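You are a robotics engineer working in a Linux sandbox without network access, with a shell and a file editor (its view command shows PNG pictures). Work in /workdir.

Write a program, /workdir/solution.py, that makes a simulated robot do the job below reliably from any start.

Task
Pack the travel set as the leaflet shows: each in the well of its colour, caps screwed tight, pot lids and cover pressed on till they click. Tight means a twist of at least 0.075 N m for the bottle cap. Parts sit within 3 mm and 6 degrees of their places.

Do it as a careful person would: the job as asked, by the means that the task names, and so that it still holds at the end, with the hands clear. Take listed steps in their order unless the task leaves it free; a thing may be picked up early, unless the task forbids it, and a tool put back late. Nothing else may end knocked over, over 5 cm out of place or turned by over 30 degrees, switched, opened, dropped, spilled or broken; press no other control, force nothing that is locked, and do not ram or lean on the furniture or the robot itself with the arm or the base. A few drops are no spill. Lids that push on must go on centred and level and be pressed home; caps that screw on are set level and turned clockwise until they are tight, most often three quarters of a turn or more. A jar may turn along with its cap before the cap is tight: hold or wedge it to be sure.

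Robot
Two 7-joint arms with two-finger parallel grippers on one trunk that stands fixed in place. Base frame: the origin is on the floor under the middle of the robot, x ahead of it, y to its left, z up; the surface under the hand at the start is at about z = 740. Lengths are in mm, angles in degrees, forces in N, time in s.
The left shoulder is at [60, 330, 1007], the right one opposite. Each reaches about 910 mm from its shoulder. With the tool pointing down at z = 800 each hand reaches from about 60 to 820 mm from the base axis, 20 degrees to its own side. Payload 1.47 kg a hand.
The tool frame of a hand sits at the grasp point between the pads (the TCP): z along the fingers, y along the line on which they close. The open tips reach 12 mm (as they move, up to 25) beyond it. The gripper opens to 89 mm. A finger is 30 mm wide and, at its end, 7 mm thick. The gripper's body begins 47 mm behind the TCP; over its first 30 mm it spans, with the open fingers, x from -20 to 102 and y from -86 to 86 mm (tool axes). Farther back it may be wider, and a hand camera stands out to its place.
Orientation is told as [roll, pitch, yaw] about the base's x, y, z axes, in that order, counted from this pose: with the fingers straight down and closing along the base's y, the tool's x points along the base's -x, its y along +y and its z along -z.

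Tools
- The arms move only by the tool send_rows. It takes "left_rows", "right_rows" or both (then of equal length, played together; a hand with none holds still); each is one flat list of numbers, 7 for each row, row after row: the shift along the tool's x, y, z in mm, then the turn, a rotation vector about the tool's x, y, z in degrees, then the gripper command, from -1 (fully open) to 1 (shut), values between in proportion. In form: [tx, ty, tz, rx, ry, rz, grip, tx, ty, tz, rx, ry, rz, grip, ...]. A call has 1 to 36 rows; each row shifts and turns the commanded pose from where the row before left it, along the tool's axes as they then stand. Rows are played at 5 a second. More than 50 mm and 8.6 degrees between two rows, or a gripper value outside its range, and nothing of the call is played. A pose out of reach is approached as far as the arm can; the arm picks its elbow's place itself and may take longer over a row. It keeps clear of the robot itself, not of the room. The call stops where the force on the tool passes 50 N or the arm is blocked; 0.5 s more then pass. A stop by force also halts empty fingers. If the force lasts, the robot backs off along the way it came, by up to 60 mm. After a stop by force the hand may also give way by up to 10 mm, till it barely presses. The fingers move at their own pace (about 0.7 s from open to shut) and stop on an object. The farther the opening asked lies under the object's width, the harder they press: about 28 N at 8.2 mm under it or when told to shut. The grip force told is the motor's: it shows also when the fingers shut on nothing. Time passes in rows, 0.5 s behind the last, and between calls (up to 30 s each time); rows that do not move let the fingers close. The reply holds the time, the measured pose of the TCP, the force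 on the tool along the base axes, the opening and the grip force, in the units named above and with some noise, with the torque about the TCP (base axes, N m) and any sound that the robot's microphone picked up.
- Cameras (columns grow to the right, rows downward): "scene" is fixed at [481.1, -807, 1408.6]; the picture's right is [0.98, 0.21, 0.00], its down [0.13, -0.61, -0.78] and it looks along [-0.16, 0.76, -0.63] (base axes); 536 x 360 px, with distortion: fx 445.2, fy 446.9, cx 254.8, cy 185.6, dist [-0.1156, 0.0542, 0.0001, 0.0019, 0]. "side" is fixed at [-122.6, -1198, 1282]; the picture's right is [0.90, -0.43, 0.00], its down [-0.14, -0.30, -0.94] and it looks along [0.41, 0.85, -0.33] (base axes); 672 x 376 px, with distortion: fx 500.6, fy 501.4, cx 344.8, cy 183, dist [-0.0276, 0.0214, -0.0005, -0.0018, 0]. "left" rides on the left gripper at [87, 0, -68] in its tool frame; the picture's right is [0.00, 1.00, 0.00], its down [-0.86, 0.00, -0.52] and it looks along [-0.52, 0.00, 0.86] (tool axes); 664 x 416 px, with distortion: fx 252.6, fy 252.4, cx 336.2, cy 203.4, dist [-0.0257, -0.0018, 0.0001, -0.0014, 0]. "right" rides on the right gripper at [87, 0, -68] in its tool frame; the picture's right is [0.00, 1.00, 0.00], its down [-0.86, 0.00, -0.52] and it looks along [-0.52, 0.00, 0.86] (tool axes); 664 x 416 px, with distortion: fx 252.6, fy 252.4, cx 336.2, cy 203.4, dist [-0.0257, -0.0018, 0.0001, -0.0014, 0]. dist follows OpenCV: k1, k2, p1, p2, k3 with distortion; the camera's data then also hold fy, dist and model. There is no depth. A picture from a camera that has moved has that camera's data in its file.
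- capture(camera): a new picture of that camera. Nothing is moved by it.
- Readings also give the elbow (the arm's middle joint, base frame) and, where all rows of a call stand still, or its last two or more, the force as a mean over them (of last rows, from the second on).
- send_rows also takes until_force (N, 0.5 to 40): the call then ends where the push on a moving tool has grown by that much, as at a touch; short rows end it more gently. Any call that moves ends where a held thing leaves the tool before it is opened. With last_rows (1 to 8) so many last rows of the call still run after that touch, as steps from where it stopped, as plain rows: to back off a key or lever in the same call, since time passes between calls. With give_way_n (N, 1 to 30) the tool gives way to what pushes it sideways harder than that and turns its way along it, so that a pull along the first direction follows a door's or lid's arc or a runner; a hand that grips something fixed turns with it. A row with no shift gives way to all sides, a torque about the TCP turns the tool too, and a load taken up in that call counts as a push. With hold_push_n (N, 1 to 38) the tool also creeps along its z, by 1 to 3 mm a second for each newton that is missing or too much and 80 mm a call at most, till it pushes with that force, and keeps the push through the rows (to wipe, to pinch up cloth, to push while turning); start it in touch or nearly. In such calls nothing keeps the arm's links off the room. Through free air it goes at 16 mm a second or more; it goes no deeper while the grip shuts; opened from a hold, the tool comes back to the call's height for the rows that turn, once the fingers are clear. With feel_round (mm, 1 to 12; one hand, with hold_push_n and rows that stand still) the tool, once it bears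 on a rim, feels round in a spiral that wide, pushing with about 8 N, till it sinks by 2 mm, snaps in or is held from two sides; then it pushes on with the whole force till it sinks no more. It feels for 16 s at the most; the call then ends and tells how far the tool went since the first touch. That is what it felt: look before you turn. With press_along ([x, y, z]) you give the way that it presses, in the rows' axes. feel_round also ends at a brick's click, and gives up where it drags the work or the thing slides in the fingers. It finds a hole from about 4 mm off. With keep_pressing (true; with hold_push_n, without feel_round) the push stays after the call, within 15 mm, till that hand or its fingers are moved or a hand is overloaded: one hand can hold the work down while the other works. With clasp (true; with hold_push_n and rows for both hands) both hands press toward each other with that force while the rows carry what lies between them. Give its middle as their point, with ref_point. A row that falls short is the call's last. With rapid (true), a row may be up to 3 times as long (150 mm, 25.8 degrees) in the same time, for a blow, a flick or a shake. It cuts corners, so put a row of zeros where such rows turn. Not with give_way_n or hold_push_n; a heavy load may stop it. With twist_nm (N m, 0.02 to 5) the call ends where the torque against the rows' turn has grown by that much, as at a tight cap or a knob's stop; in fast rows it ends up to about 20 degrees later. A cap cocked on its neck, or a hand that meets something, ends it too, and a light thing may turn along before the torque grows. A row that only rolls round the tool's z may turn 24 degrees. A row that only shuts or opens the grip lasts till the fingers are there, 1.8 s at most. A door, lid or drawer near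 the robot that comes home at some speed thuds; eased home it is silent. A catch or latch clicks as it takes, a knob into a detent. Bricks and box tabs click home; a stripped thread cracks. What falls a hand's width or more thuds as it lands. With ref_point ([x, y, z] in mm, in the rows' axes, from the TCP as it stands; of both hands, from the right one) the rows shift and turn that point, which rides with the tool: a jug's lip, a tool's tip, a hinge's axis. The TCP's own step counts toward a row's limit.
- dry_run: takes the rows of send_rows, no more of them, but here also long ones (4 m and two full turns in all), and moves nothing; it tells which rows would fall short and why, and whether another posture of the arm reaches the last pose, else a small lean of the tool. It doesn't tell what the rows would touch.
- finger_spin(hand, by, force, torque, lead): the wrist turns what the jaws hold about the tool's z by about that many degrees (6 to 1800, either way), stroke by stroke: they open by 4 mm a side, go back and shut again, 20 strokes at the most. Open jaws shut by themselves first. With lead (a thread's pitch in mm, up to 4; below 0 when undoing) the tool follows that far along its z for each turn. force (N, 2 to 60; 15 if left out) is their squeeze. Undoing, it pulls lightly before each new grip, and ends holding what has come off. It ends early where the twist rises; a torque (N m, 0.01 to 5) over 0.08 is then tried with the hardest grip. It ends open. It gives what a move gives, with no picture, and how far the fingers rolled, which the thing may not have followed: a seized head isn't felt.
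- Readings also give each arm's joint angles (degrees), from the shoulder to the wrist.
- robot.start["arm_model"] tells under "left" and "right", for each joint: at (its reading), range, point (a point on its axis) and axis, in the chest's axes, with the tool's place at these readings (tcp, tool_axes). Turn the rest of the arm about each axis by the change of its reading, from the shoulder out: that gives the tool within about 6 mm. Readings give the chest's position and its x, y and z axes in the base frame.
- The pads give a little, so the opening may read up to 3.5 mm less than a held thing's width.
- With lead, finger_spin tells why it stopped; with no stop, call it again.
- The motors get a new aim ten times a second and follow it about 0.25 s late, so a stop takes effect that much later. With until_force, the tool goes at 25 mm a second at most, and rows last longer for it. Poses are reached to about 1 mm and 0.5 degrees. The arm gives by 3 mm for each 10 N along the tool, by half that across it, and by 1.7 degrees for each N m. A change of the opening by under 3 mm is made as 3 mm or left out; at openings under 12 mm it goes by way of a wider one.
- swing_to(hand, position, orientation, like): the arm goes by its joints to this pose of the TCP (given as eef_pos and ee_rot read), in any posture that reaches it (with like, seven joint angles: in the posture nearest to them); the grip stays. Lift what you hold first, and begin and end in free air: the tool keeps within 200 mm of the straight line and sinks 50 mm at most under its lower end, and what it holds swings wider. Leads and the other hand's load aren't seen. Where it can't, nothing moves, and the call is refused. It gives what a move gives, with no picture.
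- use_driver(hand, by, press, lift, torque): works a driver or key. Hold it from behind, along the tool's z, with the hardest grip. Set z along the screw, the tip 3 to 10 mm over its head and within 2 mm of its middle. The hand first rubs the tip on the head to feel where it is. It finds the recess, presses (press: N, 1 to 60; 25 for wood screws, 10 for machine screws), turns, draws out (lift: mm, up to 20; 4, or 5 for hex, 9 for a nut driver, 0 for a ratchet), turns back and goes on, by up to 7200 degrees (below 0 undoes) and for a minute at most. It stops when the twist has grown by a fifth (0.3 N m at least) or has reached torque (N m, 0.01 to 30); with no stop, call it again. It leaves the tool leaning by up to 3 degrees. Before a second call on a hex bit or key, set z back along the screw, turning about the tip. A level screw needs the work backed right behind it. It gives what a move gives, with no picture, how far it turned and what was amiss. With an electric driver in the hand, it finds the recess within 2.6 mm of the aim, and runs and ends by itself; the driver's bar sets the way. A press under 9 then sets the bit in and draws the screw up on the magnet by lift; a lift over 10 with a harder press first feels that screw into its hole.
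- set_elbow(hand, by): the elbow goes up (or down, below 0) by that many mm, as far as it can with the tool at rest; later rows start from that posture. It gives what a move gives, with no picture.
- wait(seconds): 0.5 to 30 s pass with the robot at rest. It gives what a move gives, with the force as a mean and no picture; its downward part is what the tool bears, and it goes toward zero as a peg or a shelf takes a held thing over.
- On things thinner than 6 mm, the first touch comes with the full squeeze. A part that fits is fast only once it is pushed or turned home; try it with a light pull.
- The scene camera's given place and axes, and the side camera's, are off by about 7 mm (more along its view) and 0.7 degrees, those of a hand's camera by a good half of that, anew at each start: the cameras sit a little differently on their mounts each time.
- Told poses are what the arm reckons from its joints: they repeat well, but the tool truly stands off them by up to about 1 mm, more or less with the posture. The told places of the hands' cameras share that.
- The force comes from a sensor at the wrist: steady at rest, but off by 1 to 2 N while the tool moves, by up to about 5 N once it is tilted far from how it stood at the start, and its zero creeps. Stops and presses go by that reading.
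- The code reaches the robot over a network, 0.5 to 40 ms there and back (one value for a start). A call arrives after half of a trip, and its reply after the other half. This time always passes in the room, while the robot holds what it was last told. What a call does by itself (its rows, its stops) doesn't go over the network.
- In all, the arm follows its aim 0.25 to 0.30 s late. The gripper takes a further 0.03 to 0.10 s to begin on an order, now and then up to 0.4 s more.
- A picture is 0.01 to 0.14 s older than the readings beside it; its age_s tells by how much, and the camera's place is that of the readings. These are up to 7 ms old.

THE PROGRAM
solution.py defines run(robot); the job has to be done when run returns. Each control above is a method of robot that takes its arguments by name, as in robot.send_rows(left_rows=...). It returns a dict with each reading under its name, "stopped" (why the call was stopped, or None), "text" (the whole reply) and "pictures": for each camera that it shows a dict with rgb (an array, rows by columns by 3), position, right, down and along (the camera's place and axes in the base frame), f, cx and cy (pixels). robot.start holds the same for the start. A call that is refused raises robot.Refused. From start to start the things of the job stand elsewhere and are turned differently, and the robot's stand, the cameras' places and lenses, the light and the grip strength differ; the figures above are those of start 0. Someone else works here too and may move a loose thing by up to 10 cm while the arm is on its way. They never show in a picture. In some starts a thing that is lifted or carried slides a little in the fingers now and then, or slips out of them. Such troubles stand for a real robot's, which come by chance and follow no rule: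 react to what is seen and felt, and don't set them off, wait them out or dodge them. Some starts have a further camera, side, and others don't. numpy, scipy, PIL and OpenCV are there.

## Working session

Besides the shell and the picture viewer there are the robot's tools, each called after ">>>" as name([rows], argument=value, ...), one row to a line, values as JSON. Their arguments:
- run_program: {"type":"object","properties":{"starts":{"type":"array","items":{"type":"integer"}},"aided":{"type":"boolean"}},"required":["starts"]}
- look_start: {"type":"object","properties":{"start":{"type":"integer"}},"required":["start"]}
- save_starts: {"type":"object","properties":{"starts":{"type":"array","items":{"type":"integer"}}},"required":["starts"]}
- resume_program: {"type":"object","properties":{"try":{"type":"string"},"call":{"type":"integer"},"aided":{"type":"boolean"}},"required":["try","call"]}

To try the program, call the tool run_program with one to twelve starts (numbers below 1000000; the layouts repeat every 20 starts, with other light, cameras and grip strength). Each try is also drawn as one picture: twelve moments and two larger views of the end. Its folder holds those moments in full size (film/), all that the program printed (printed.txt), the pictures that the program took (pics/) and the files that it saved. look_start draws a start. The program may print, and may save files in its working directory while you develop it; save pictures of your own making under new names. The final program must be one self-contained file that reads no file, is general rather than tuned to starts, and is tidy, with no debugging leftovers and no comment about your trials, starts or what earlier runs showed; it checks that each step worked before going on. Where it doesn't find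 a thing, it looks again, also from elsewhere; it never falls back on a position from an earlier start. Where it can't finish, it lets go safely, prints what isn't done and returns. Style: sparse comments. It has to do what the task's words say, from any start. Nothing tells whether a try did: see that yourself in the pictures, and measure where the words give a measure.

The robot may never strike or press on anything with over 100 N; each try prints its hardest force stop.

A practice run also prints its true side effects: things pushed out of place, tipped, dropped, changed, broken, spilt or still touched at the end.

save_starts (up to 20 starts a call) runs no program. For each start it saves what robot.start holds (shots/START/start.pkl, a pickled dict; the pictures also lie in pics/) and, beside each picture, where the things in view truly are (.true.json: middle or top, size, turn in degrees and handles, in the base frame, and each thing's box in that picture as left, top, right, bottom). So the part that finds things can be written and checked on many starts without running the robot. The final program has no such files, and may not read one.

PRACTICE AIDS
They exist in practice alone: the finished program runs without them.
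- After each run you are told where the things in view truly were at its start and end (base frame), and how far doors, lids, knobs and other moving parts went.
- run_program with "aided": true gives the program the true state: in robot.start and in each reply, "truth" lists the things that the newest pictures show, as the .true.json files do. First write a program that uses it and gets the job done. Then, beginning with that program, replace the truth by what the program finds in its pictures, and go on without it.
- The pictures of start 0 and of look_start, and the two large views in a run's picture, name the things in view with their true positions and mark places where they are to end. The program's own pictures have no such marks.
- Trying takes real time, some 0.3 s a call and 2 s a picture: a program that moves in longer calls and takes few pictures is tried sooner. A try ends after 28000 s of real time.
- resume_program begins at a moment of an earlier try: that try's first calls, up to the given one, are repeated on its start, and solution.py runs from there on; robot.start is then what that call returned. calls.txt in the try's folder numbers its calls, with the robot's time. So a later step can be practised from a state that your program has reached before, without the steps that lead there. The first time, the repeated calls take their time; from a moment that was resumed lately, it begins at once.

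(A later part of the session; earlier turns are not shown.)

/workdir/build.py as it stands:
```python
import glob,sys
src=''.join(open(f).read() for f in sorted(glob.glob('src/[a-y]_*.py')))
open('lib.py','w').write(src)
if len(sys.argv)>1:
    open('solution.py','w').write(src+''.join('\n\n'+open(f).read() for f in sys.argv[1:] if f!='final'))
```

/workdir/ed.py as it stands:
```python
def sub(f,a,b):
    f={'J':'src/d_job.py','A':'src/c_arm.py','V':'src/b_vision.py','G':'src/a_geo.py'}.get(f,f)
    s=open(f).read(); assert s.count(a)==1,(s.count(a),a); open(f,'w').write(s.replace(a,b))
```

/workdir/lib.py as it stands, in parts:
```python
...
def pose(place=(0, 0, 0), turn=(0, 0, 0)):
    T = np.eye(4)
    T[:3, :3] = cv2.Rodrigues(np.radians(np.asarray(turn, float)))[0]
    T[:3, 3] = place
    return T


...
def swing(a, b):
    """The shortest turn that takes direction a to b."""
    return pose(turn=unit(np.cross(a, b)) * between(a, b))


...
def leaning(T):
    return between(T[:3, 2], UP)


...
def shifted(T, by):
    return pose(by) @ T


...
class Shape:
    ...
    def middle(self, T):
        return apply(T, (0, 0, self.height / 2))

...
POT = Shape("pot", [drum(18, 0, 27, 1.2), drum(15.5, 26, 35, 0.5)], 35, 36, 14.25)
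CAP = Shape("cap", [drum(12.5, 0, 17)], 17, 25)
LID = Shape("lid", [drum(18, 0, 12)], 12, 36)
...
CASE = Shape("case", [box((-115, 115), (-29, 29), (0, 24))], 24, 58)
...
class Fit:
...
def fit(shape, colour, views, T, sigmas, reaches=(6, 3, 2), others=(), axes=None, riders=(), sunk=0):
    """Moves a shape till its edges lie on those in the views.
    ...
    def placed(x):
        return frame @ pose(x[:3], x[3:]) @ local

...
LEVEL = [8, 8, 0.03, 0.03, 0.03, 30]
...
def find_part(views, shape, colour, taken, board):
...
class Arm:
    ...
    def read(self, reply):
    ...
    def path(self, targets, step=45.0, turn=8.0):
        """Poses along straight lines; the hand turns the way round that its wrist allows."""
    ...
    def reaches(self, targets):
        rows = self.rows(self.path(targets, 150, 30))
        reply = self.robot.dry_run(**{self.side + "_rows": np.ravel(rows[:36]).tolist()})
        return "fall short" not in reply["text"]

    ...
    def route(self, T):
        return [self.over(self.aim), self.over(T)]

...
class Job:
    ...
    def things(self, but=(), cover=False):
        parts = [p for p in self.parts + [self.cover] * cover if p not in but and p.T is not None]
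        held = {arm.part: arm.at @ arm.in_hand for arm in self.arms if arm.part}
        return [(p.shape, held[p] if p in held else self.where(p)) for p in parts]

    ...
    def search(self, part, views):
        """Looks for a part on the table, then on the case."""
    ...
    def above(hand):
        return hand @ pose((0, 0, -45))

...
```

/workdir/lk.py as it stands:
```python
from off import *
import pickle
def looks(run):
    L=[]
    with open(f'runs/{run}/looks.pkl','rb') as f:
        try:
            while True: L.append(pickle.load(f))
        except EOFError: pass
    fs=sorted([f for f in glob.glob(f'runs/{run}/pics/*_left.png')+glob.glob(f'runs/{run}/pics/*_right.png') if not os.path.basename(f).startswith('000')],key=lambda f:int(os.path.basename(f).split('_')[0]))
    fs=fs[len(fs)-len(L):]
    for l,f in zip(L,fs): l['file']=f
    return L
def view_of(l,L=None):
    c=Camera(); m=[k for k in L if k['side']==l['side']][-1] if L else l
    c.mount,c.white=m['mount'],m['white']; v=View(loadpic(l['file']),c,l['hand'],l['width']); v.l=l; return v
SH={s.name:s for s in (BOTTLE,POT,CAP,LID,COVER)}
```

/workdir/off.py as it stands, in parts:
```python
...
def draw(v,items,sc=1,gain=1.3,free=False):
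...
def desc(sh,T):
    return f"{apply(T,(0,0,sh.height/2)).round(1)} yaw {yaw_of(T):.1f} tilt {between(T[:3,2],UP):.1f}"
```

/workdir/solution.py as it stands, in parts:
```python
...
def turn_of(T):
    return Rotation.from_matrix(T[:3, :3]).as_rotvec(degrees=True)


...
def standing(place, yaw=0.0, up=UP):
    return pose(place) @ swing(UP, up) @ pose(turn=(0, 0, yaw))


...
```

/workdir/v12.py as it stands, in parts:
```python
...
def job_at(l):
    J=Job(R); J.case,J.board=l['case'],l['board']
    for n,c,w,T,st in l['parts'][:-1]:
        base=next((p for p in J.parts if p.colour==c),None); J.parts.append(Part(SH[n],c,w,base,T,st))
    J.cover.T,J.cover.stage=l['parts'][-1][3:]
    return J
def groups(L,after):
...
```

View /workdir/pics/m54.png

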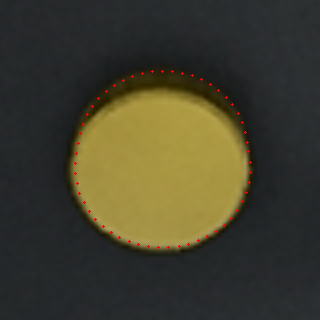

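```bash
cd /workdir && cp lib.py lib_old.py && cat > e42.py <<'EOF'
from ed import sub
sub('V', '''    def placed(x):
        return frame @ pose(x[:3], x[3:]) @ local
''', '''    def placed(x):
        moved = frame @ pose(x[:3], x[3:]) @ local
        if shape in ROUND:  # a spin about its axis would only slide its outline off the edges
            return pose(shape.middle(moved)) @ swing(T[:3, 2], moved[:3, 2]) @ shifted(T, -middle)
        return moved
''')
sub('V', '''WELL_PITCH = 42.8
''', '''ROUND = (POT, CAP, LID)
WELL_PITCH = 42.8
''')
sub('J', 'shape in (POT, CAP, LID) else', 'shape in ROUND else')
EOF
python e42.py && python build.py && cat > v32.py <<'EOF'
from lk import *
import lib_old as O, sys, time
OS={s.name:s for s in (O.BOTTLE,O.POT,O.CAP,O.LID,O.COVER)}
res=[]
for d in sorted(glob.glob('runs/043_*')+glob.glob('runs/029_*')):
    run=os.path.basename(d); L=looks(run)
    for l in L:
        if l['who']!='pick' or not l['truth']: continue
        ps=[p for p in l['parts'] if p[3] is not None and p[4]==0]
        p=min(ps,key=lambda p:norm(p[3][:2,3]-l['hand'][:2,3]))
        if p[0] not in('cap','lid','pot'): continue
        sh=SH[p[0]]; v=view_of(l,L)
        t=min([t for t in l['truth'] if t['name'].endswith(p[0])],key=lambda t:norm(sh.middle(p[3])-t['centre']))
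        if norm(sh.middle(p[3])-t['centre'])>8: continue
        oth=[(q[0],q[3]) for q in ps if q is not p and q[0]!='cover']
        a=O.fit(OS[p[0]],p[1],[v],p[3],LEVEL,(5,3,2,1.5),[(OS[n],T) for n,T in oth])
        b=fit(sh,p[1],[v],p[3],LEVEL,(5,3,2,1.5),[(SH[n],T) for n,T in oth])
        ea,eb=[norm((sh.middle(f.T)-t['centre'])[:2]) for f in(a,b)]
        res.append((a.score,b.score,ea,eb))
        if abs(a.score-b.score)>.15 or abs(ea-eb)>.7 or b.score<.6: print(run,l['call'],p[:2],t['tilt'],np.round(res[-1],2))
r=np.array(res); print(len(r),r.mean(0).round(3),r.min(0).round(2),r.max(0).round(2))
EOF
python v32.py; head -30 v13.py; head -20 v12.py
```

```text
029_start23 413 ('lid', 'purple') 15 [1.   0.8  2.78 2.35]
029_start27 431 ('lid', 'purple') 0 [0.77 0.97 0.7  0.68]
029_start34 511 ('lid', 'yellow') 14 [0.92 0.83 2.01 0.32]
029_start34 560 ('lid', 'yellow') 0 [0.88 0.93 1.63 0.73]
043_start54 463 ('lid', 'yellow') 0 [0.15 1.   0.93 0.92]
188 [0.975 0.978 1.082 1.066] [0.15 0.76 0.04 0.03] [1.   1.   4.   3.87]
from v12 import *
ims=[]
for run,a,b in (('027_start36',486,489),('028_start29',657,661)):
    for l in looks(run):
        if a<=l['call']<=b: v=view_of(l); ims.append(draw(v,[(COVER,l['hand']@l['in_hand'])]))
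mont(ims,cols=2)
from lk import *
from multiprocessing import Pool
import itertools
class R:
    Refused=Exception
    start=pickle.load(open('shots/0/start.pkl','rb'))
def job_at(l):
    J=Job(R); J.case,J.board=l['case'],l['board']
    for n,c,w,T,st in l['parts'][:-1]:
        base=next((p for p in J.parts if p.colour==c),None); J.parts.append(Part(SH[n],c,w,base,T,st))
    J.cover.T,J.cover.stage=l['parts'][-1][3:]
    return J
def groups(L,after):
    G=[];g=[]
    for l in L:
        if l['call']<after: continue
        hi=l['hand'][2,3]>1000
        if l['who']!='look_from' or (g and (hi!=(g[-1]['hand'][2,3]>1000) or (hi and g[-1]['side']=='right' and l['side']=='left'))):
            if g: G.append(g)
            g=[]
```

```bash
cd /workdir && sed -n 20,70p v12.py; ls -d runs/*/ | wc -l; ls runs/*/looks.pkl | wc -l
```

```text
            g=[]
        if l['who']=='look_from': g.append(l)
    return G+[g]*bool(g)
def one(a):
    Ls,name=a; vs=[view_of(l) for l in Ls]; J=job_at(Ls[-1]); p=next(p for p in J.parts+[J.cover] if str(p)==name); p.T=None
    t0=time.time(); J.search(p,vs); tr=[t for l in Ls for t in l['truth'] if t['name'].endswith(p.shape.name)]
    if p.T is None: return f"{Ls[0]['call']} {len(vs)} None stage {p.stage} {time.time()-t0:.0f}s"
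    c=p.shape.middle(p.T); t=min(tr,key=lambda t:norm(c-t['centre']))
    return f"{Ls[0]['call']} {len(vs)} {c.round()} e{norm(c-t['centre']):.1f} t{leaning(p.T):.0f}/{t['tilt']} {time.time()-t0:.0f}s"
def check(run,name,after,n=99):
    with Pool(2) as p:
        for r in p.map(one,[(g,name) for g in groups(looks(run),after)[:n]]): print(run,name,r)
if __name__=='__main__':
    check('026_start11','pink bottle',59); check('025_start11','pink bottle',59,2); check('025_start3','blue bottle',118,4)
107
77
```

```bash
cd /workdir && cat > v33.py <<'EOF'
from v12 import *
import lib, lib_old as O
NEW=lib.ROUND
def one(a):
    run,Ls,name=a; vs=[view_of(l) for l in Ls]; out=[]
    for r in ((),NEW):
        lib.ROUND=r
        J=job_at(Ls[-1]); p=next(p for p in J.parts if str(p)==name); p.T=None; J.search(p,vs)
        tr=[t for l in Ls for t in l['truth'] if t['name'].endswith(p.shape.name)]
        if p.T is None: out.append((99,p.stage,0,0)); continue
        c=p.shape.middle(p.T); t=min(tr,key=lambda t:norm(c-t['centre']))
        out.append((round(norm(c-t['centre']),1),p.stage,round(leaning(p.T)),t['tilt']))
    return run,Ls[0]['call'],len(vs),name,out
jobs=[]
for f in sorted(glob.glob('runs/0[234]*/looks.pkl')):
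    run=f.split('/')[1]
    if int(run[:3])<25: continue
    try: L=looks(run)
    except Exception as e: continue
    if not L or not L[-1].get('truth'): continue
    log=open(f'runs/{run}/log.txt').read()
    found=re.findall(r'\[(\d+) \d+s\]\s+found (\w+ (?:cap|lid|pot)) ',log)
    G=[g for g in groups(L,60 if len(L)>75 else 0) if g[-1]['case'] is not None and len(g[-1]['parts'])>1 and all(l['truth'] for l in g)]
    for call,name in found:
        g=[g for g in G if 0<=int(call)-g[-1]['call']<3]
        if g: jobs.append((run,g[0],name))
print(len(jobs))
with Pool(2) as p:
    R_=p.map(one,jobs,1)
for r in R_:
    a,b=r[4]
    if abs(a[0]-b[0])>1 or abs(a[2]-b[2])>5 or a[1]!=b[1] or b[0]>4: print(*r)
print(np.mean([[min(r[4][0][0],10),min(r[4][1][0],10)] for r in R_],0))
EOF
timeout 570 python v33.py
```

```text
95
026_start8 340 6 pink cap [(np.float64(135.2), 0, 90, 0), (np.float64(135.2), 0, 90, 0)]
026_start8 359 5 pink cap [(99, 0, 0, 0), (99, 0, 0, 0)]
026_start8 380 8 pink cap [(99, 0, 0, 0), (99, 0, 0, 0)]
026_start8 410 6 pink cap [(np.float64(116.7), 0, 64, 0), (np.float64(116.9), 0, 64, 0)]
026_start8 434 8 pink cap [(99, 0, 0, 0), (99, 0, 0, 0)]
026_start8 464 6 pink cap [(99, 0, 0, 0), (99, 0, 0, 0)]
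026_start8 488 8 pink cap [(99, 0, 0, 0), (99, 0, 0, 0)]
027_start20 184 8 pink cap [(np.float64(2.3), 0, 90, 166), (np.float64(3.8), 0, 180, 166)]
038_start21 45 6 yellow pot [(99, 0, 0, 0), (99, 0, 0, 0)]
038_start21 45 6 yellow lid [(99, 0, 0, 0), (np.float64(545.8), 0, 41, 12)]
038_start21 45 6 purple lid [(99, 0, 0, 0), (99, 0, 0, 0)]
038_start21 85 8 yellow pot [(99, 0, 0, 0), (99, 0, 0, 0)]
038_start21 85 8 yellow lid [(99, 0, 0, 0), (99, 0, 0, 0)]
038_start21 85 8 purple lid [(99, 0, 0, 0), (99, 0, 0, 0)]
038_start21 115 6 pink cap [(np.float64(4.2), 0, 14, 0), (np.float64(4.8), 0, 13, 0)]
038_start21 115 6 yellow pot [(99, 0, 0, 0), (99, 0, 0, 0)]
038_start21 115 6 yellow lid [(99, 0, 0, 0), (99, 0, 0, 0)]
038_start21 115 6 purple lid [(99, 0, 0, 0), (99, 0, 0, 0)]
038_start21 139 8 yellow pot [(99, 0, 0, 0), (99, 0, 0, 0)]
038_start21 139 8 yellow lid [(99, 0, 0, 0), (99, 0, 0, 0)]
038_start21 139 8 purple lid [(99, 0, 0, 0), (99, 0, 0, 0)]
038_start21 169 6 yellow pot [(99, 0, 0, 0), (99, 0, 0, 0)]
038_start21 169 6 yellow lid [(99, 0, 0, 0), (99, 0, 0, 0)]
038_start21 169 6 purple lid [(99, 0, 0, 0), (99, 0, 0, 0)]
038_start21 193 8 yellow pot [(99, 0, 0, 0), (99, 0, 0, 0)]
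038_start21 193 8 yellow lid [(99, 0, 0, 0), (99, 0, 0, 0)]
038_start21 193 8 purple lid [(99, 0, 0, 0), (99, 0, 0, 0)]
[3.39684211 3.39473684]
```

```bash
cd /workdir && cat t15.py | head -20; python - <<'EOF'
from v12 import *
L=looks('038_start21'); g=[g for g in groups(L,0) if g[0]['call']==45][0]
vs=[view_of(l) for l in g]; J=job_at(g[-1]); p=next(p for p in J.parts if str(p)=='yellow lid')
f=find_part(vs,LID,'yellow',J.things([p])+[(CASE,J.case)],J.board); print(desc(LID,f.T),f.score,f.count)
print([(t['name'],t['centre']) for l in g[:1]+g[-1:] for t in l['truth'] if 'lid' in t['name'] or 'shirt' in t['name']])
EOF
```

```text
def run(robot):
    robot=_Proxy(robot); J=restore(robot,'029_start28',464); c=J.cover
    J.study(c); arm=J.arms[1]; J.other(arm).park()
    hand=tool(COVER.middle(c.T)+(0,0,26),yaw_of(J.board)+180); arm.opening=WIDEST
    arm.travel(J.above(hand)); arm.feel(hand,24); arm.take(c,81)
    arm.move(shifted(arm.aim,(0,0,5)),step=5); to=shifted(hand,(36,0,0)); arm.move(shifted(to,(0,0,5)),step=10)
    arm.release(); arm.rise(); _log('SCENARIO')
    try: J.complete(c)
    except J.troubles as t: print(t)
    J.withdraw(); _log('END',[str(p) for p in J.parts+[J.cover] if p.stage!=DONE])
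[ 292.4 -448.3  757. ] yaw -159.5 tilt 40.6 0.6190476190476191 39
[('pot lid', [333.0, 96.0, 750.0]), ('pot lid', [258.0, 113.0, 746.0]), ('yellow t-shirt', [332.0, -552.0, 763.0]), ('pot lid', [333.0, 96.0, 750.0]), ('pot lid', [258.0, 113.0, 746.0]), ('yellow t-shirt', [332.0, -552.0, 763.0])]
```

```bash
cd /workdir && grep -E "found|TROUBLE|END|PACK" runs/038_start21/log.txt | sed 's/  */ /g; s/\[ /[/g; s/ \]/]/g' | cut -c1-130 | head -40; tail -25 runs/038_start21/solution.py | head -24
```

```text
[36 187s] found green bottle stage 0 None 
[36 187s] PACK green bottle
[36 187s] TROUBLE the green bottle wasn't found
[60 235s] found green bottle stage 0 [274.6 28.8 757.5] y3.8 t89.9 true [278.0, 26.0, 761.0] t90
[60 235s] found pink cap stage 0 [253.3 -39.6 750.7] y37.4 t3.7 true [256.0, -42.0, 754.0] t0
[60 235s] found blue cap stage 0 [264.9 -128.1 754.5] y-7.8 t0.0 true [265.0, -128.0, 754.0] t0
[60 235s] found green cap stage 0 [239.5 -283.4 748.5] y26.4 t0.0 true [240.0, -283.0, 748.0] t0
[60 235s] found yellow pot stage 0 None 
[60 235s] found purple pot stage 0 [301.5 -261.6 757.5] y8.8 t0.0 true [302.0, -262.0, 757.0] t0
[60 235s] found yellow lid stage 0 None 
[60 235s] found purple lid stage 0 None 
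[60 235s] found cover stage 0 [489.2 -64.6 785.8] y-89.8 t0.1 true [490.0, -65.0, 786.0] t0
[60 235s] PACK green bottle
[76 282s] found green bottle stage 0 None 
[76 282s] TROUBLE the green bottle wasn't found
[106 340s] found green bottle stage 0 None 
[106 340s] found pink cap stage 0 [256.2 -42.2 754.5] y-37.0 t180.0 true [256.0, -42.0, 754.0] t0
[106 340s] found blue cap stage 0 [265. -128. 754.5] y-52.7 t180.0 true [265.0, -128.0, 754.0] t0
[106 340s] found yellow pot stage 0 None 
[106 340s] found yellow lid stage 0 None 
[106 340s] found purple lid stage 0 None 
[106 340s] found cover stage 0 [490.3 -64.7 785.1] y-90.5 t0.0 true [490.0, -65.0, 786.0] t0
[106 340s] PACK green bottle
[106 340s] TROUBLE the green bottle wasn't found
[130 394s] found green bottle stage 0 None 
[130 394s] found pink cap stage 0 [254.1 -39.7 751.] y0.2 t13.6 true [256.0, -42.0, 754.0] t0
[130 394s] found blue cap stage 0 [264.7 -127.8 754.5] y-17.2 t0.0 true [265.0, -128.0, 754.0] t0
[130 394s] found green cap stage 0 [239.4 -283.4 748.5] y-5.6 t0.0 true [240.0, -283.0, 748.0] t0
[130 394s] found yellow pot stage 0 None 
[130 394s] found purple pot stage 0 [301.6 -261.4 757.5] y-21.7 t0.0 true [302.0, -262.0, 757.0] t0
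[130 394s] found yellow lid stage 0 None 
[130 394s] found purple lid stage 0 None 
[130 394s] found cover stage 0 [489.6 -64.2 786.9] y-90.2 t0.0 true [490.0, -65.0, 786.0] t0
[130 394s] PACK green bottle
[130 394s] TROUBLE the green bottle wasn't found
[160 453s] found green bottle stage 0 None 
[160 453s] found pink cap stage 0 [256.3 -42.4 754.5] y30.3 t180.0 true [256.0, -42.0, 754.0] t0
[160 453s] found blue cap stage 0 [265. -128.1 754.5] y-3.1 t0.0 true [265.0, -128.0, 754.0] t0
[160 453s] found yellow pot stage 0 None 
[160 453s] found yellow lid stage 0 None 
    def lay(p):
        global resting_pitch
        only(lambda p,o: abs(abs(pitch(o))-35)<3 and abs(off(p,o))<6); J.pick(p); J.grasps=G
        resting_pitch=lambda h:(55,1)
        try: J.set_aside(p.arm)
        finally: resting_pitch=rp
        _log('LAID')
    ends=lambda p,o: o[2]==p.shape.height
    plan={'green bottle':(1,ends),'pink cap':(1,ends),'blue cap':(0,lambda p,o:abs(pitch(o))<1 and off(p,o)>9),'green cap':(0,lambda p,o:abs(abs(pitch(o))-25)<1 and off(p,o)<-9),
      'yellow pot':(1,ends),'purple pot':(0,lambda p,o:abs(pitch(o))<1 and off(p,o)<-9),'yellow lid':(0,lambda p,o:abs(pitch(o))<1 and off(p,o)>9),'purple lid':(0,lambda p,o:abs(abs(pitch(o))-25)<1 and abs(off(p,o))>4)}
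    def fake(p): p.stage=DONE
    for p in J.parts:
        if p.stage==DONE: continue
        if str(p) in plan:
            l,pred=plan[str(p)]; _log('SCENARIO',p)
            try:
                if l: lay(p)
                only(pred); take=Arm.take
                def t(s,*a): take(s,*a); J.grasps=G
                Arm.take=t
            except Trouble: J.grasps=G; J.let_go()
        try: J.complete(p)
        except Trouble: break
        finally: J.grasps=G
```

```bash
cd /workdir && ls -d runs/03[6-9]* runs/04[01]*; for r in runs/038* runs/039* runs/040*; do echo $r; grep -n "restore(robot" $r/solution.py | tail -1 | cut -c1-120; grep -E "TROUBLE|END" $r/log.txt | cut -c1-90 | tail -4; done; python - <<'EOF'
from v12 import *
L=looks('038_start21'); g=[g for g in groups(L,0) if g[0]['call']==45][0]
vs=[view_of(l) for l in g]; J=job_at(g[-1])
for l in g[:1]+g[-1:]: print(l['side'],l['mount'][:3,3].round(1),turn_of(l['mount']).round(2),l['white'])
L2=looks('029_start21')
for s in ('left','right'):
    l=[l for l in L2 if l['side']==s][-1]; print(l['side'],l['mount'][:3,3].round(1),turn_of(l['mount']).round(2),l['white'])
print(J.board[:3,3],J.case[:3,3])
it=[(POT,standing((420,95,743.5))),(LID,standing((333,96,744))),(LID,standing((258,113,740))),(CASE,J.case)]
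cv2.imwrite('pics/m38.png',cv2.resize(np.hstack([draw(v,it) for v in (vs[1],vs[4])]),None,fx=1,fy=1))
EOF
```

```text
runs/036_start34
runs/037_start47
runs/038_start21
runs/039_start21
runs/040_start21
runs/041_start21
runs/038_start21
1842:    robot=_Proxy(robot); J=restore(robot,'029_start21',88); rp=resting_pitch; G=J.grasps
[184 507s] TROUBLE the green bottle wasn't found
[214 566s] TROUBLE the green bottle wasn't found
[214 566s] TROUBLE gave up on the green bottle
[224 612s] END ['green bottle', 'pink cap', 'blue cap', 'green cap', 'yellow pot', 'purple
runs/039_start21
1842:    robot=_Proxy(robot); J=restore(robot,'029_start21',88); rp=resting_pitch; G=J.grasps
runs/040_start21
1842:    robot=_Proxy(robot); J=restore(robot,'029_start21',109); take=Arm.take; rp=resting_pitch; G=J.grasps
[228 533s] TROUBLE the pink cap couldn't be stood up
[842 1519s] END ['cover']
left [0. 0. 0.] [0. 0. 0.] [1. 1. 1.]
right [ 0.5 -3.3 -4.3] [-0.03  0.2  -0.12] [0.95228755 0.9662559  0.9535547 ]
left [ 2.5 -1.8  0.2] [0.24 0.37 0.53] [1.0189956 1.0444274 1.0369058]
right [ 0.5 -3.3 -4.3] [-0.03  0.2  -0.12] [0.95228755 0.9662559  0.9535547 ]
[378.58067864 -64.28329034 739.74598849] [402.82052708 -63.28022024 746.        ]
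```

View /workdir/pics/m38.png

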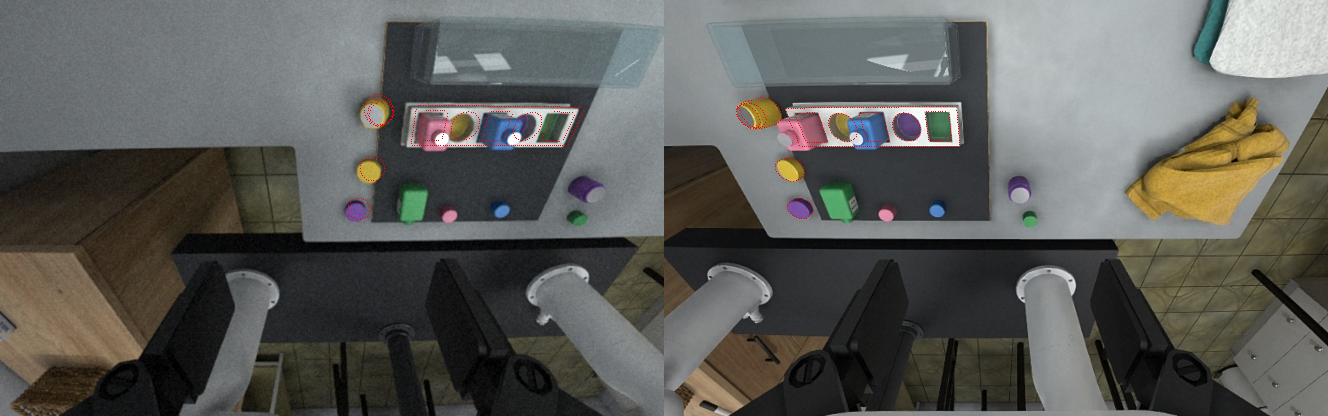

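```bash
cd /workdir && cat > e43.py <<'EOF'
from ed import sub
sub('J', '''                if arm.reaches(arm.route(self.above(hand)) + [hand]):
''', '''                if arm.reaches(arm.route(self.above(hand)) + [hand, shifted(hand, (0, 0, 120))]):
''')
sub('J', '''        """The first option whose arm can reach its pose."""
''', '''        """The first option whose arm can reach its pose and rise from it."""
''')
sub('J', '''                cost = extra + wrist / 60 + max(wrist - 130, 0) / 3 + far / 100 + max(260 - far, 0) / 3
''', '''                cost = extra + wrist / 60 + far / 100 + (max(wrist - 130, 0) + max(260 - far, far - 650, 0)) / 3
''')
EOF
python e43.py && awk 'length>120{print FILENAME": "FNR}' src/*.py; python build.py dev.py; python -c "import lib"
```

```text
(no output)
```

>>> run_program(starts=[77,62,63,65,68,72,74,75], aided=true)

```text
start 77: the program ran to its end; ended at 874 s after 594 calls; force stops 0; side effects: none; picture: runs/044_start77/film.png
truly, at the start (base frame, mm): travel case middle [403.0, -115.0, 758.0], turned -90.0 degrees; travel bottle middle [274.0, -347.0, 774.0], turned 146.0 degrees; cream pot middle [366.0, 50.0, 761.0], turned 124.0 degrees; travel bottle middle [323.0, -55.0, 780.0], turned -90.0 degrees; cream pot middle [355.0, -326.0, 757.0], turned -138.0 degrees; travel bottle middle [323.0, -115.0, 780.0], turned -90.0 degrees; bottle cap middle [450.0, 42.0, 753.0], turned -175.0 degrees; pot lid middle [260.0, -115.0, 752.0], turned -90.0 degrees; bottle cap middle [248.0, -193.0, 754.0], turned -113.0 degrees; pot lid middle [274.0, 82.0, 746.0], turned -65.0 degrees; bottle cap middle [228.0, -54.0, 753.0], turned -110.0 degrees; case cover middle [490.0, -115.0, 786.0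], turned -90.0 degrees; black work board middle [378.0, -115.0, 743.0], turned -90.0 degrees; travel leaflet middle [707.0, -59.0, 873.0], turned -109.0 degrees
truly, at the end (base frame, mm): travel case middle [404.0, -105.0, 758.0], turned -92.0 degrees; travel bottle middle [407.0, -19.0, 786.0], turned -92.0 degrees; cream pot middle [405.0, -62.0, 769.0], turned 78.0 degrees; travel bottle middle [404.0, -105.0, 786.0], turned -94.0 degrees; cream pot middle [403.0, -147.0, 769.0], turned -47.0 degrees; travel bottle middle [402.0, -191.0, 786.0], turned -94.0 degrees; bottle cap middle [407.0, -19.0, 817.0], turned -160.0 degrees; pot lid middle [405.0, -62.0, 786.0], turned -47.0 degrees; bottle cap middle [404.0, -105.0, 817.0], turned -131.0 degrees; pot lid middle [403.0, -147.0, 786.0], turned -112.0 degrees; bottle cap middle [402.0, -191.0, 817.0], turned -20.0 degrees; case cover middle [404.0, -105.0, 792.0], turned -92.0 degrees; yellow t-shirt middle [332.0, -602.0, 763.0], its own corners (two of the hem, then the upper outer ends) [[243.0, -622.0, 742.0], [313.0, -681.0, 755.0], [388.0, -690.0, 751.0], [297.0, -501.0, 741.0]], the middle of its top edge [439.0, -635.0, 754.0], 24% lying open; folded white t-shirt middle [568.0, -614.0, 770.0], turned -89.0 degrees; folded teal t-shirt middle [575.0, -608.0, 750.0], turned -91.0 degrees
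The set is packed.

start 62: the program ran to its end; ended at 920 s after 631 calls; force stops 0; side effects: none; picture: runs/044_start62/film.png
truly, at the start (base frame, mm): travel case middle [403.0, 35.0, 758.0], turned -90.0 degrees; travel bottle middle [279.0, -18.0, 780.0], turned -57.0 degrees; cream pot middle [234.0, 233.0, 757.0], turned 177.0 degrees; travel bottle middle [323.0, 95.0, 780.0], turned -90.0 degrees; cream pot middle [421.0, -200.0, 757.0], turned -25.0 degrees; travel bottle middle [323.0, 35.0, 780.0], turned -90.0 degrees; bottle cap middle [263.0, -157.0, 748.0], turned -79.0 degrees; pot lid middle [234.0, 82.0, 752.0], turned 159.0 degrees; bottle cap middle [260.0, -85.0, 754.0], turned -90.0 degrees; pot lid middle [459.0, 270.0, 746.0], turned 178.0 degrees; bottle cap middle [285.0, 247.0, 748.0], turned -67.0 degrees; case cover middle [497.0, 80.0, 775.0], turned 84.0 degrees; black work board middle [378.0, 35.0, 743.0], turned -90.0 degrees; travel leaflet middle [696.0, 13.0, 873.0], turned -88.0 degrees
truly, at the end (base frame, mm): travel case middle [406.0, 41.0, 758.0], turned -91.0 degrees; travel bottle middle [407.0, 127.0, 786.0], turned -92.0 degrees; cream pot middle [406.0, 85.0, 769.0], turned -171.0 degrees; travel bottle middle [406.0, 41.0, 786.0], turned -93.0 degrees; cream pot middle [405.0, -1.0, 769.0], turned 49.0 degrees; travel bottle middle [405.0, -45.0, 786.0], turned -93.0 degrees; bottle cap middle [407.0, 127.0, 817.0], turned -32.0 degrees; pot lid middle [406.0, 85.0, 786.0], turned 124.0 degrees; bottle cap middle [406.0, 41.0, 817.0], turned -43.0 degrees; pot lid middle [405.0, -1.0, 786.0], turned 117.0 degrees; bottle cap middle [405.0, -45.0, 817.0], turned -25.0 degrees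; case cover middle [406.0, 41.0, 792.0], turned 89.0 degrees; yellow t-shirt middle [332.0, -452.0, 763.0], its own corners (two of the hem, then the upper outer ends) [[243.0, -472.0, 742.0], [313.0, -531.0, 755.0], [387.0, -540.0, 751.0], [297.0, -351.0, 741.0]], the middle of its top edge [439.0, -485.0, 754.0], 24% lying open; folded white t-shirt middle [568.0, -464.0, 770.0], turned -89.0 degrees; folded teal t-shirt middle [574.0, -459.0, 750.0], turned -91.0 degrees
the cover isn't where it was
The set is packed.

start 63: the program ran to its end; ended at 798 s after 537 calls; force stops 0; side effects: none; picture: runs/044_start63/film.png
truly, at the start (base frame, mm): travel case middle [455.0, -41.0, 758.0], turned -95.0 degrees; travel bottle middle [370.0, -93.0, 780.0], turned -95.0 degrees; cream pot middle [374.0, 213.0, 757.0], turned 3.0 degrees; travel bottle middle [383.0, -228.0, 774.0], turned 43.0 degrees; cream pot middle [379.0, -156.0, 763.0], turned -95.0 degrees; travel bottle middle [372.0, -6.0, 780.0], turned 9.0 degrees; bottle cap middle [425.0, 209.0, 748.0], turned 1.0 degrees; pot lid middle [498.0, 158.0, 746.0], turned -160.0 degrees; bottle cap middle [289.0, -103.0, 754.0], turned -152.0 degrees; pot lid middle [297.0, 111.0, 751.0], turned 92.0 degrees; bottle cap middle [281.0, -206.0, 748.0], turned -64.0 degrees; case cover middle [542.0, -49.0, 786.0], turned -95.0 degrees; black work board middle [430.0, -38.0, 743.0], turned -95.0 degrees; yellow t-shirt middle [382.0, -502.0, 763.0], its own corners (two of the hem, then the upper outer ends) [[293.0, -522.0, 742.0], [363.0, -581.0, 755.0], [437.0, -590.0, 751.0], [347.0, -401.0, 741.0]], the middle of its top edge [489.0, -535.0, 754.0], 24% lying open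; travel leaflet middle [760.0, -69.0, 873.0], turned -107.0 degrees
truly, at the end (base frame, mm): travel case middle [455.0, -35.0, 758.0], turned -98.0 degrees; travel bottle middle [467.0, 50.0, 786.0], turned -100.0 degrees; cream pot middle [461.0, 8.0, 769.0], turned -80.0 degrees; travel bottle middle [455.0, -35.0, 786.0], turned 79.0 degrees; cream pot middle [448.0, -78.0, 769.0], turned -43.0 degrees; travel bottle middle [443.0, -120.0, 786.0], turned 79.0 degrees; bottle cap middle [467.0, 50.0, 817.0], turned -81.0 degrees; pot lid middle [462.0, 9.0, 787.0], turned 117.0 degrees; bottle cap middle [455.0, -35.0, 817.0], turned -114.0 degrees; pot lid middle [448.0, -78.0, 786.0], turned -1.0 degrees; bottle cap middle [443.0, -120.0, 817.0], turned -23.0 degrees; case cover middle [455.0, -35.0, 792.0], turned -98.0 degrees; yellow t-shirt middle [382.0, -502.0, 763.0], its own corners (two of the hem, then the upper outer ends) [[293.0, -522.0, 742.0], [363.0, -581.0, 755.0], [437.0, -590.0, 751.0], [347.0, -401.0, 741.0]], the middle of its top edge [489.0, -535.0, 754.0], 24% lying open; folded white t-shirt middle [618.0, -514.0, 770.0], turned -89.0 degrees; folded teal t-shirt middle [624.0, -508.0, 750.0], turned -91.0 degrees
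The set is packed.

start 65: the program ran to its end; ended at 923 s after 636 calls; force stops 0; side effects: none; picture: runs/044_start65/film.png
truly, at the start (base frame, mm): travel case middle [453.0, -115.0, 758.0], turned -90.0 degrees; travel bottle middle [358.0, -329.0, 774.0], turned 98.0 degrees; cream pot middle [342.0, 97.0, 757.0], turned -135.0 degrees; travel bottle middle [377.0, -179.0, 780.0], turned -139.0 degrees; cream pot middle [477.0, -367.0, 757.0], turned 154.0 degrees; travel bottle middle [373.0, -115.0, 780.0], turned -90.0 degrees; bottle cap middle [369.0, 19.0, 754.0], turned -35.0 degrees; pot lid middle [301.0, -155.0, 752.0], turned 151.0 degrees; bottle cap middle [284.0, -245.0, 754.0], turned -117.0 degrees; pot lid middle [310.0, -55.0, 752.0], turned -90.0 degrees; bottle cap middle [381.0, -43.0, 754.0], turned -61.0 degrees; case cover middle [565.0, -161.0, 775.0], turned -83.0 degrees; black work board middle [428.0, -115.0, 743.0], turned -90.0 degrees; travel leaflet middle [749.0, -176.0, 873.0], turned -86.0 degrees
truly, at the end (base frame, mm): travel case middle [454.0, -114.0, 758.0], turned -92.0 degrees; travel bottle middle [457.0, -28.0, 786.0], turned 87.0 degrees; cream pot middle [455.0, -72.0, 769.0], turned 176.0 degrees; travel bottle middle [454.0, -114.0, 786.0], turned -94.0 degrees; cream pot middle [452.0, -158.0, 769.0], turned -120.0 degrees; travel bottle middle [452.0, -200.0, 786.0], turned -94.0 degrees; bottle cap middle [457.0, -28.0, 817.0], turned 13.0 degrees; pot lid middle [455.0, -72.0, 786.0], turned 178.0 degrees; bottle cap middle [454.0, -114.0, 817.0], turned -131.0 degrees; pot lid middle [452.0, -158.0, 786.0], turned -47.0 degrees; bottle cap middle [452.0,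 -200.0, 817.0], turned -119.0 degrees; case cover middle [454.0, -114.0, 792.0], turned 88.0 degrees; yellow t-shirt middle [382.0, -602.0, 763.0], its own corners (two of the hem, then the upper outer ends) [[293.0, -622.0, 742.0], [363.0, -681.0, 755.0], [438.0, -690.0, 751.0], [347.0, -501.0, 741.0]], the middle of its top edge [489.0, -635.0, 754.0], 24% lying open; folded white t-shirt middle [618.0, -614.0, 770.0], turned -89.0 degrees; folded teal t-shirt middle [625.0, -608.0, 750.0], turned -91.0 degrees
the yellow lid slipped out of the fingers
The set is packed.

start 68: the program ran to its end; ended at 905 s after 597 calls; force stops 0; side effects: none; picture: runs/044_start68/film.png
truly, at the start (base frame, mm): travel case middle [453.0, -65.0, 758.0], turned -90.0 degrees; travel bottle middle [496.0, -286.0, 774.0], turned 93.0 degrees; cream pot middle [355.0, 12.0, 763.0], turned -76.0 degrees; travel bottle middle [341.0, -112.0, 780.0], turned 81.0 degrees; cream pot middle [343.0, -202.0, 763.0], turned 111.0 degrees; travel bottle middle [400.0, -279.0, 774.0], turned 34.0 degrees; bottle cap middle [289.0, -283.0, 748.0], turned -179.0 degrees; pot lid middle [313.0, 146.0, 746.0], turned -21.0 degrees; bottle cap middle [294.0, -187.0, 754.0], turned 93.0 degrees; pot lid middle [302.0, -16.0, 752.0], turned 87.0 degrees; bottle cap middle [444.0, 142.0, 748.0], turned -112.0 degrees; case cover middle [562.0, -33.0, 775.0], turned 91.0 degrees; black work board middle [428.0, -65.0, 743.0], turned -90.0 degrees; travel leaflet middle [767.0, -61.0, 873.0], turned -84.0 degrees; yellow t-shirt middle [382.0, -552.0, 763.0], its own corners (two of the hem, then the upper outer ends) [[293.0, -572.0, 742.0], [363.0, -631.0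, 755.0], [438.0, -640.0, 751.0], [347.0, -451.0, 741.0]], the middle of its top edge [489.0, -585.0, 754.0], 24% lying open
truly, at the end (base frame, mm): travel case middle [458.0, -68.0, 758.0], turned -93.0 degrees; travel bottle middle [462.0, 18.0, 786.0], turned 85.0 degrees; cream pot middle [460.0, -25.0, 769.0], turned -122.0 degrees; travel bottle middle [458.0, -68.0, 786.0], turned 85.0 degrees; cream pot middle [455.0, -112.0, 769.0], turned 137.0 degrees; travel bottle middle [454.0, -154.0, 786.0], turned 85.0 degrees; bottle cap middle [462.0, 18.0, 817.0], turned 160.0 degrees; pot lid middle [460.0, -25.0, 786.0], turned -84.0 degrees; bottle cap middle [458.0, -68.0, 817.0], turned 170.0 degrees; pot lid middle [455.0, -112.0, 786.0], turned 129.0 degrees; bottle cap middle [454.0, -154.0, 817.0], turned -171.0 degrees; case cover middle [458.0, -68.0, 792.0], turned 87.0 degrees; yellow t-shirt middle [382.0, -552.0, 763.0], its own corners (two of the hem, then the upper outer ends) [[293.0, -572.0, 742.0], [363.0, -631.0, 755.0], [438.0, -640.0, 751.0], [347.0, -451.0, 741.0]], the middle of its top edge [489.0, -585.0, 754.0], 24% lying open; folded white t-shirt middle [618.0, -564.0, 770.0], turned -89.0 degrees; folded teal t-shirt middle [624.0, -558.0, 750.0], turned -91.0 degrees
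The set is packed.

start 72: the program ran to its end; ended at 1103 s after 745 calls; force stops 0; side effects: none; picture: runs/044_start72/film.png
truly, at the start (base frame, mm): travel case middle [435.0, -115.0, 758.0], turned -91.0 degrees; travel bottle middle [340.0, -248.0, 780.0], turned 1.0 degrees; cream pot middle [298.0, 99.0, 757.0], turned -157.0 degrees; travel bottle middle [356.0, -54.0, 780.0], turned -91.0 degrees; cream pot middle [416.0, -276.0, 761.0], turned -32.0 degrees; travel bottle middle [490.0, -348.0, 774.0], turned -89.0 degrees; bottle cap middle [468.0, 43.0, 752.0], turned 127.0 degrees; pot lid middle [292.0, -112.0, 752.0], turned -91.0 degrees; bottle cap middle [287.0, -361.0, 748.0], turned 23.0 degrees; pot lid middle [347.0, 11.0, 752.0], turned -97.0 degrees; bottle cap middle [442.0, 122.0, 748.0], turned -33.0 degrees; case cover middle [534.0, -73.0, 775.0], turned 91.0 degrees; black work board middle [410.0, -115.0, 743.0], turned -91.0 degrees; travel leaflet middle [724.0, -207.0, 873.0], turned -91.0 degrees
truly, at the end (base frame, mm): travel case middle [436.0, -113.0, 758.0], turned -92.0 degrees; travel bottle middle [439.0, -27.0, 786.0], turned 85.0 degrees; cream pot middle [437.0, -71.0, 769.0], turned 151.0 degrees; travel bottle middle [436.0, -113.0, 786.0], turned -94.0 degrees; cream pot middle [434.0, -157.0, 769.0], turned 42.0 degrees; travel bottle middle [432.0, -199.0, 786.0], turned -94.0 degrees; bottle cap middle [439.0, -27.0, 817.0], turned 64.0 degrees; pot lid middle [437.0, -71.0, 786.0], turned -49.0 degrees; bottle cap middle [436.0, -113.0, 817.0], turned 136.0 degrees; pot lid middle [434.0, -157.0, 786.0], turned -54.0 degrees; bottle cap middle [432.0, -199.0, 817.0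], turned -94.0 degrees; case cover middle [436.0, -113.0, 792.0], turned 88.0 degrees; yellow t-shirt middle [382.0, -602.0, 763.0], its own corners (two of the hem, then the upper outer ends) [[293.0, -622.0, 742.0], [363.0, -681.0, 755.0], [438.0, -690.0, 751.0], [347.0, -501.0, 741.0]], the middle of its top edge [489.0, -635.0, 754.0], 24% lying open; folded white t-shirt middle [618.0, -614.0, 770.0], turned -89.0 degrees; folded teal t-shirt middle [625.0, -608.0, 750.0], turned -91.0 degrees
the pink bottle slipped out of the fingers
the blue bottle slid in the fingers
the blue cap slid in the fingers
The set is packed.

start 74: the program ran to its end; ended at 933 s after 613 calls; force stops 0; side effects: none; picture: runs/044_start74/film.png
truly, at the start (base frame, mm): travel case middle [453.0, -115.0, 758.0], turned -90.0 degrees; travel bottle middle [377.0, -90.0, 780.0], turned 7.0 degrees; cream pot middle [302.0, -114.0, 763.0], turned 51.0 degrees; travel bottle middle [318.0, -181.0, 780.0], turned 178.0 degrees; cream pot middle [340.0, -237.0, 763.0], turned -180.0 degrees; travel bottle middle [339.0, -312.0, 774.0], turned 102.0 degrees; bottle cap middle [318.0, 41.0, 753.0], turned 47.0 degrees; pot lid middle [519.0, 42.0, 750.0], turned 66.0 degrees; bottle cap middle [278.0, -236.0, 753.0], turned 119.0 degrees; pot lid middle [474.0, 135.0, 746.0], turned 132.0 degrees; bottle cap middle [302.0, -57.0, 754.0], turned 129.0 degrees; case cover middle [540.0, -115.0, 786.0], turned -90.0 degrees; black work board middle [428.0, -115.0, 743.0], turned -90.0 degrees; travel leaflet middle [753.0, -68.0, 873.0], turned -95.0 degrees; yellow t-shirt middle [382.0, -602.0, 763.0], its own corners (two of the hem, then the upper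 outer ends) [[293.0, -622.0, 742.0], [363.0, -681.0, 755.0], [438.0, -690.0, 751.0], [347.0, -501.0, 741.0]], the middle of its top edge [489.0, -635.0, 754.0], 24% lying open; folded white t-shirt middle [618.0, -614.0, 770.0], turned -89.0 degrees
truly, at the end (base frame, mm): travel case middle [451.0, -108.0, 758.0], turned -92.0 degrees; travel bottle middle [454.0, -22.0, 786.0], turned 86.0 degrees; cream pot middle [452.0, -65.0, 769.0], turned 95.0 degrees; travel bottle middle [450.0, -108.0, 786.0], turned -95.0 degrees; cream pot middle [449.0, -150.0, 769.0], turned -152.0 degrees; travel bottle middle [447.0, -194.0, 786.0], turned 85.0 degrees; bottle cap middle [454.0, -22.0, 817.0], turned 61.0 degrees; pot lid middle [452.0, -65.0, 786.0], turned 80.0 degrees; bottle cap middle [450.0, -108.0, 817.0], turned 45.0 degrees; pot lid middle [449.0, -150.0, 786.0], turned 69.0 degrees; bottle cap middle [447.0, -194.0, 817.0], turned 174.0 degrees; case cover middle [451.0, -108.0, 792.0], turned -92.0 degrees; yellow t-shirt middle [382.0, -602.0, 763.0], its own corners (two of the hem, then the upper outer ends) [[293.0, -622.0, 742.0], [363.0, -681.0, 755.0], [438.0, -690.0, 751.0], [347.0, -501.0, 741.0]], the middle of its top edge [489.0, -635.0, 754.0], 24% lying open; folded white t-shirt middle [618.0, -614.0, 770.0], turned -89.0 degrees; folded teal t-shirt middle [625.0, -608.0, 750.0], turned -91.0 degrees
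The set is packed.

start 75: the program ran to its end; ended at 981 s after 660 calls; force stops 0; side effects: none; picture: runs/044_start75/film.png
truly, at the start (base frame, mm): travel case middle [413.0, -126.0, 758.0], turned -93.0 degrees; travel bottle middle [271.0, -290.0, 774.0], turned -8.0 degrees; cream pot middle [408.0, 88.0, 757.0], turned -163.0 degrees; travel bottle middle [337.0, -61.0, 780.0], turned -93.0 degrees; cream pot middle [448.0, -300.0, 757.0], turned -128.0 degrees; travel bottle middle [334.0, -121.0, 780.0], turned -93.0 degrees; bottle cap middle [239.0, -99.0, 753.0], turned -172.0 degrees; pot lid middle [350.0, -9.0, 752.0], turned -52.0 degrees; bottle cap middle [245.0, -162.0, 754.0], turned 162.0 degrees; pot lid middle [264.0, -43.0, 752.0], turned 48.0 degrees; bottle cap middle [255.0, 84.0, 748.0], turned 90.0 degrees; case cover middle [500.0, -131.0, 786.0], turned -93.0 degrees; travel leaflet middle [686.0, -129.0, 873.0], turned -88.0 degrees; black work board middle [388.0, -124.0, 743.0], turned -93.0 degrees
truly, at the end (base frame, mm): travel case middle [408.0, -128.0, 758.0], turned -94.0 degrees; travel bottle middle [414.0, -43.0, 786.0], turned 85.0 degrees; cream pot middle [410.0, -86.0, 769.0], turned 149.0 degrees; travel bottle middle [407.0, -128.0, 786.0], turned -96.0 degrees; cream pot middle [404.0, -171.0, 769.0], turned 49.0 degrees; travel bottle middle [402.0, -214.0, 786.0], turned -96.0 degrees; bottle cap middle [414.0, -43.0, 817.0], turned 128.0 degrees; pot lid middle [410.0, -86.0, 786.0], turned -102.0 degrees; bottle cap middle [407.0, -128.0, 817.0], turned 43.0 degrees; pot lid middle [404.0, -171.0, 786.0], turned 74.0 degrees; bottle cap middle [402.0, -214.0,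 817.0], turned 48.0 degrees; case cover middle [408.0, -128.0, 792.0], turned -94.0 degrees; yellow t-shirt middle [332.0, -602.0, 763.0], its own corners (two of the hem, then the upper outer ends) [[243.0, -622.0, 742.0], [313.0, -681.0, 755.0], [388.0, -690.0, 751.0], [297.0, -501.0, 741.0]], the middle of its top edge [439.0, -635.0, 754.0], 24% lying open; folded white t-shirt middle [568.0, -614.0, 770.0], turned -89.0 degrees; folded teal t-shirt middle [575.0, -608.0, 750.0], turned -91.0 degrees
the blue cap slipped out of the fingers
the blue cap slid in the fingers
The set is packed.
```

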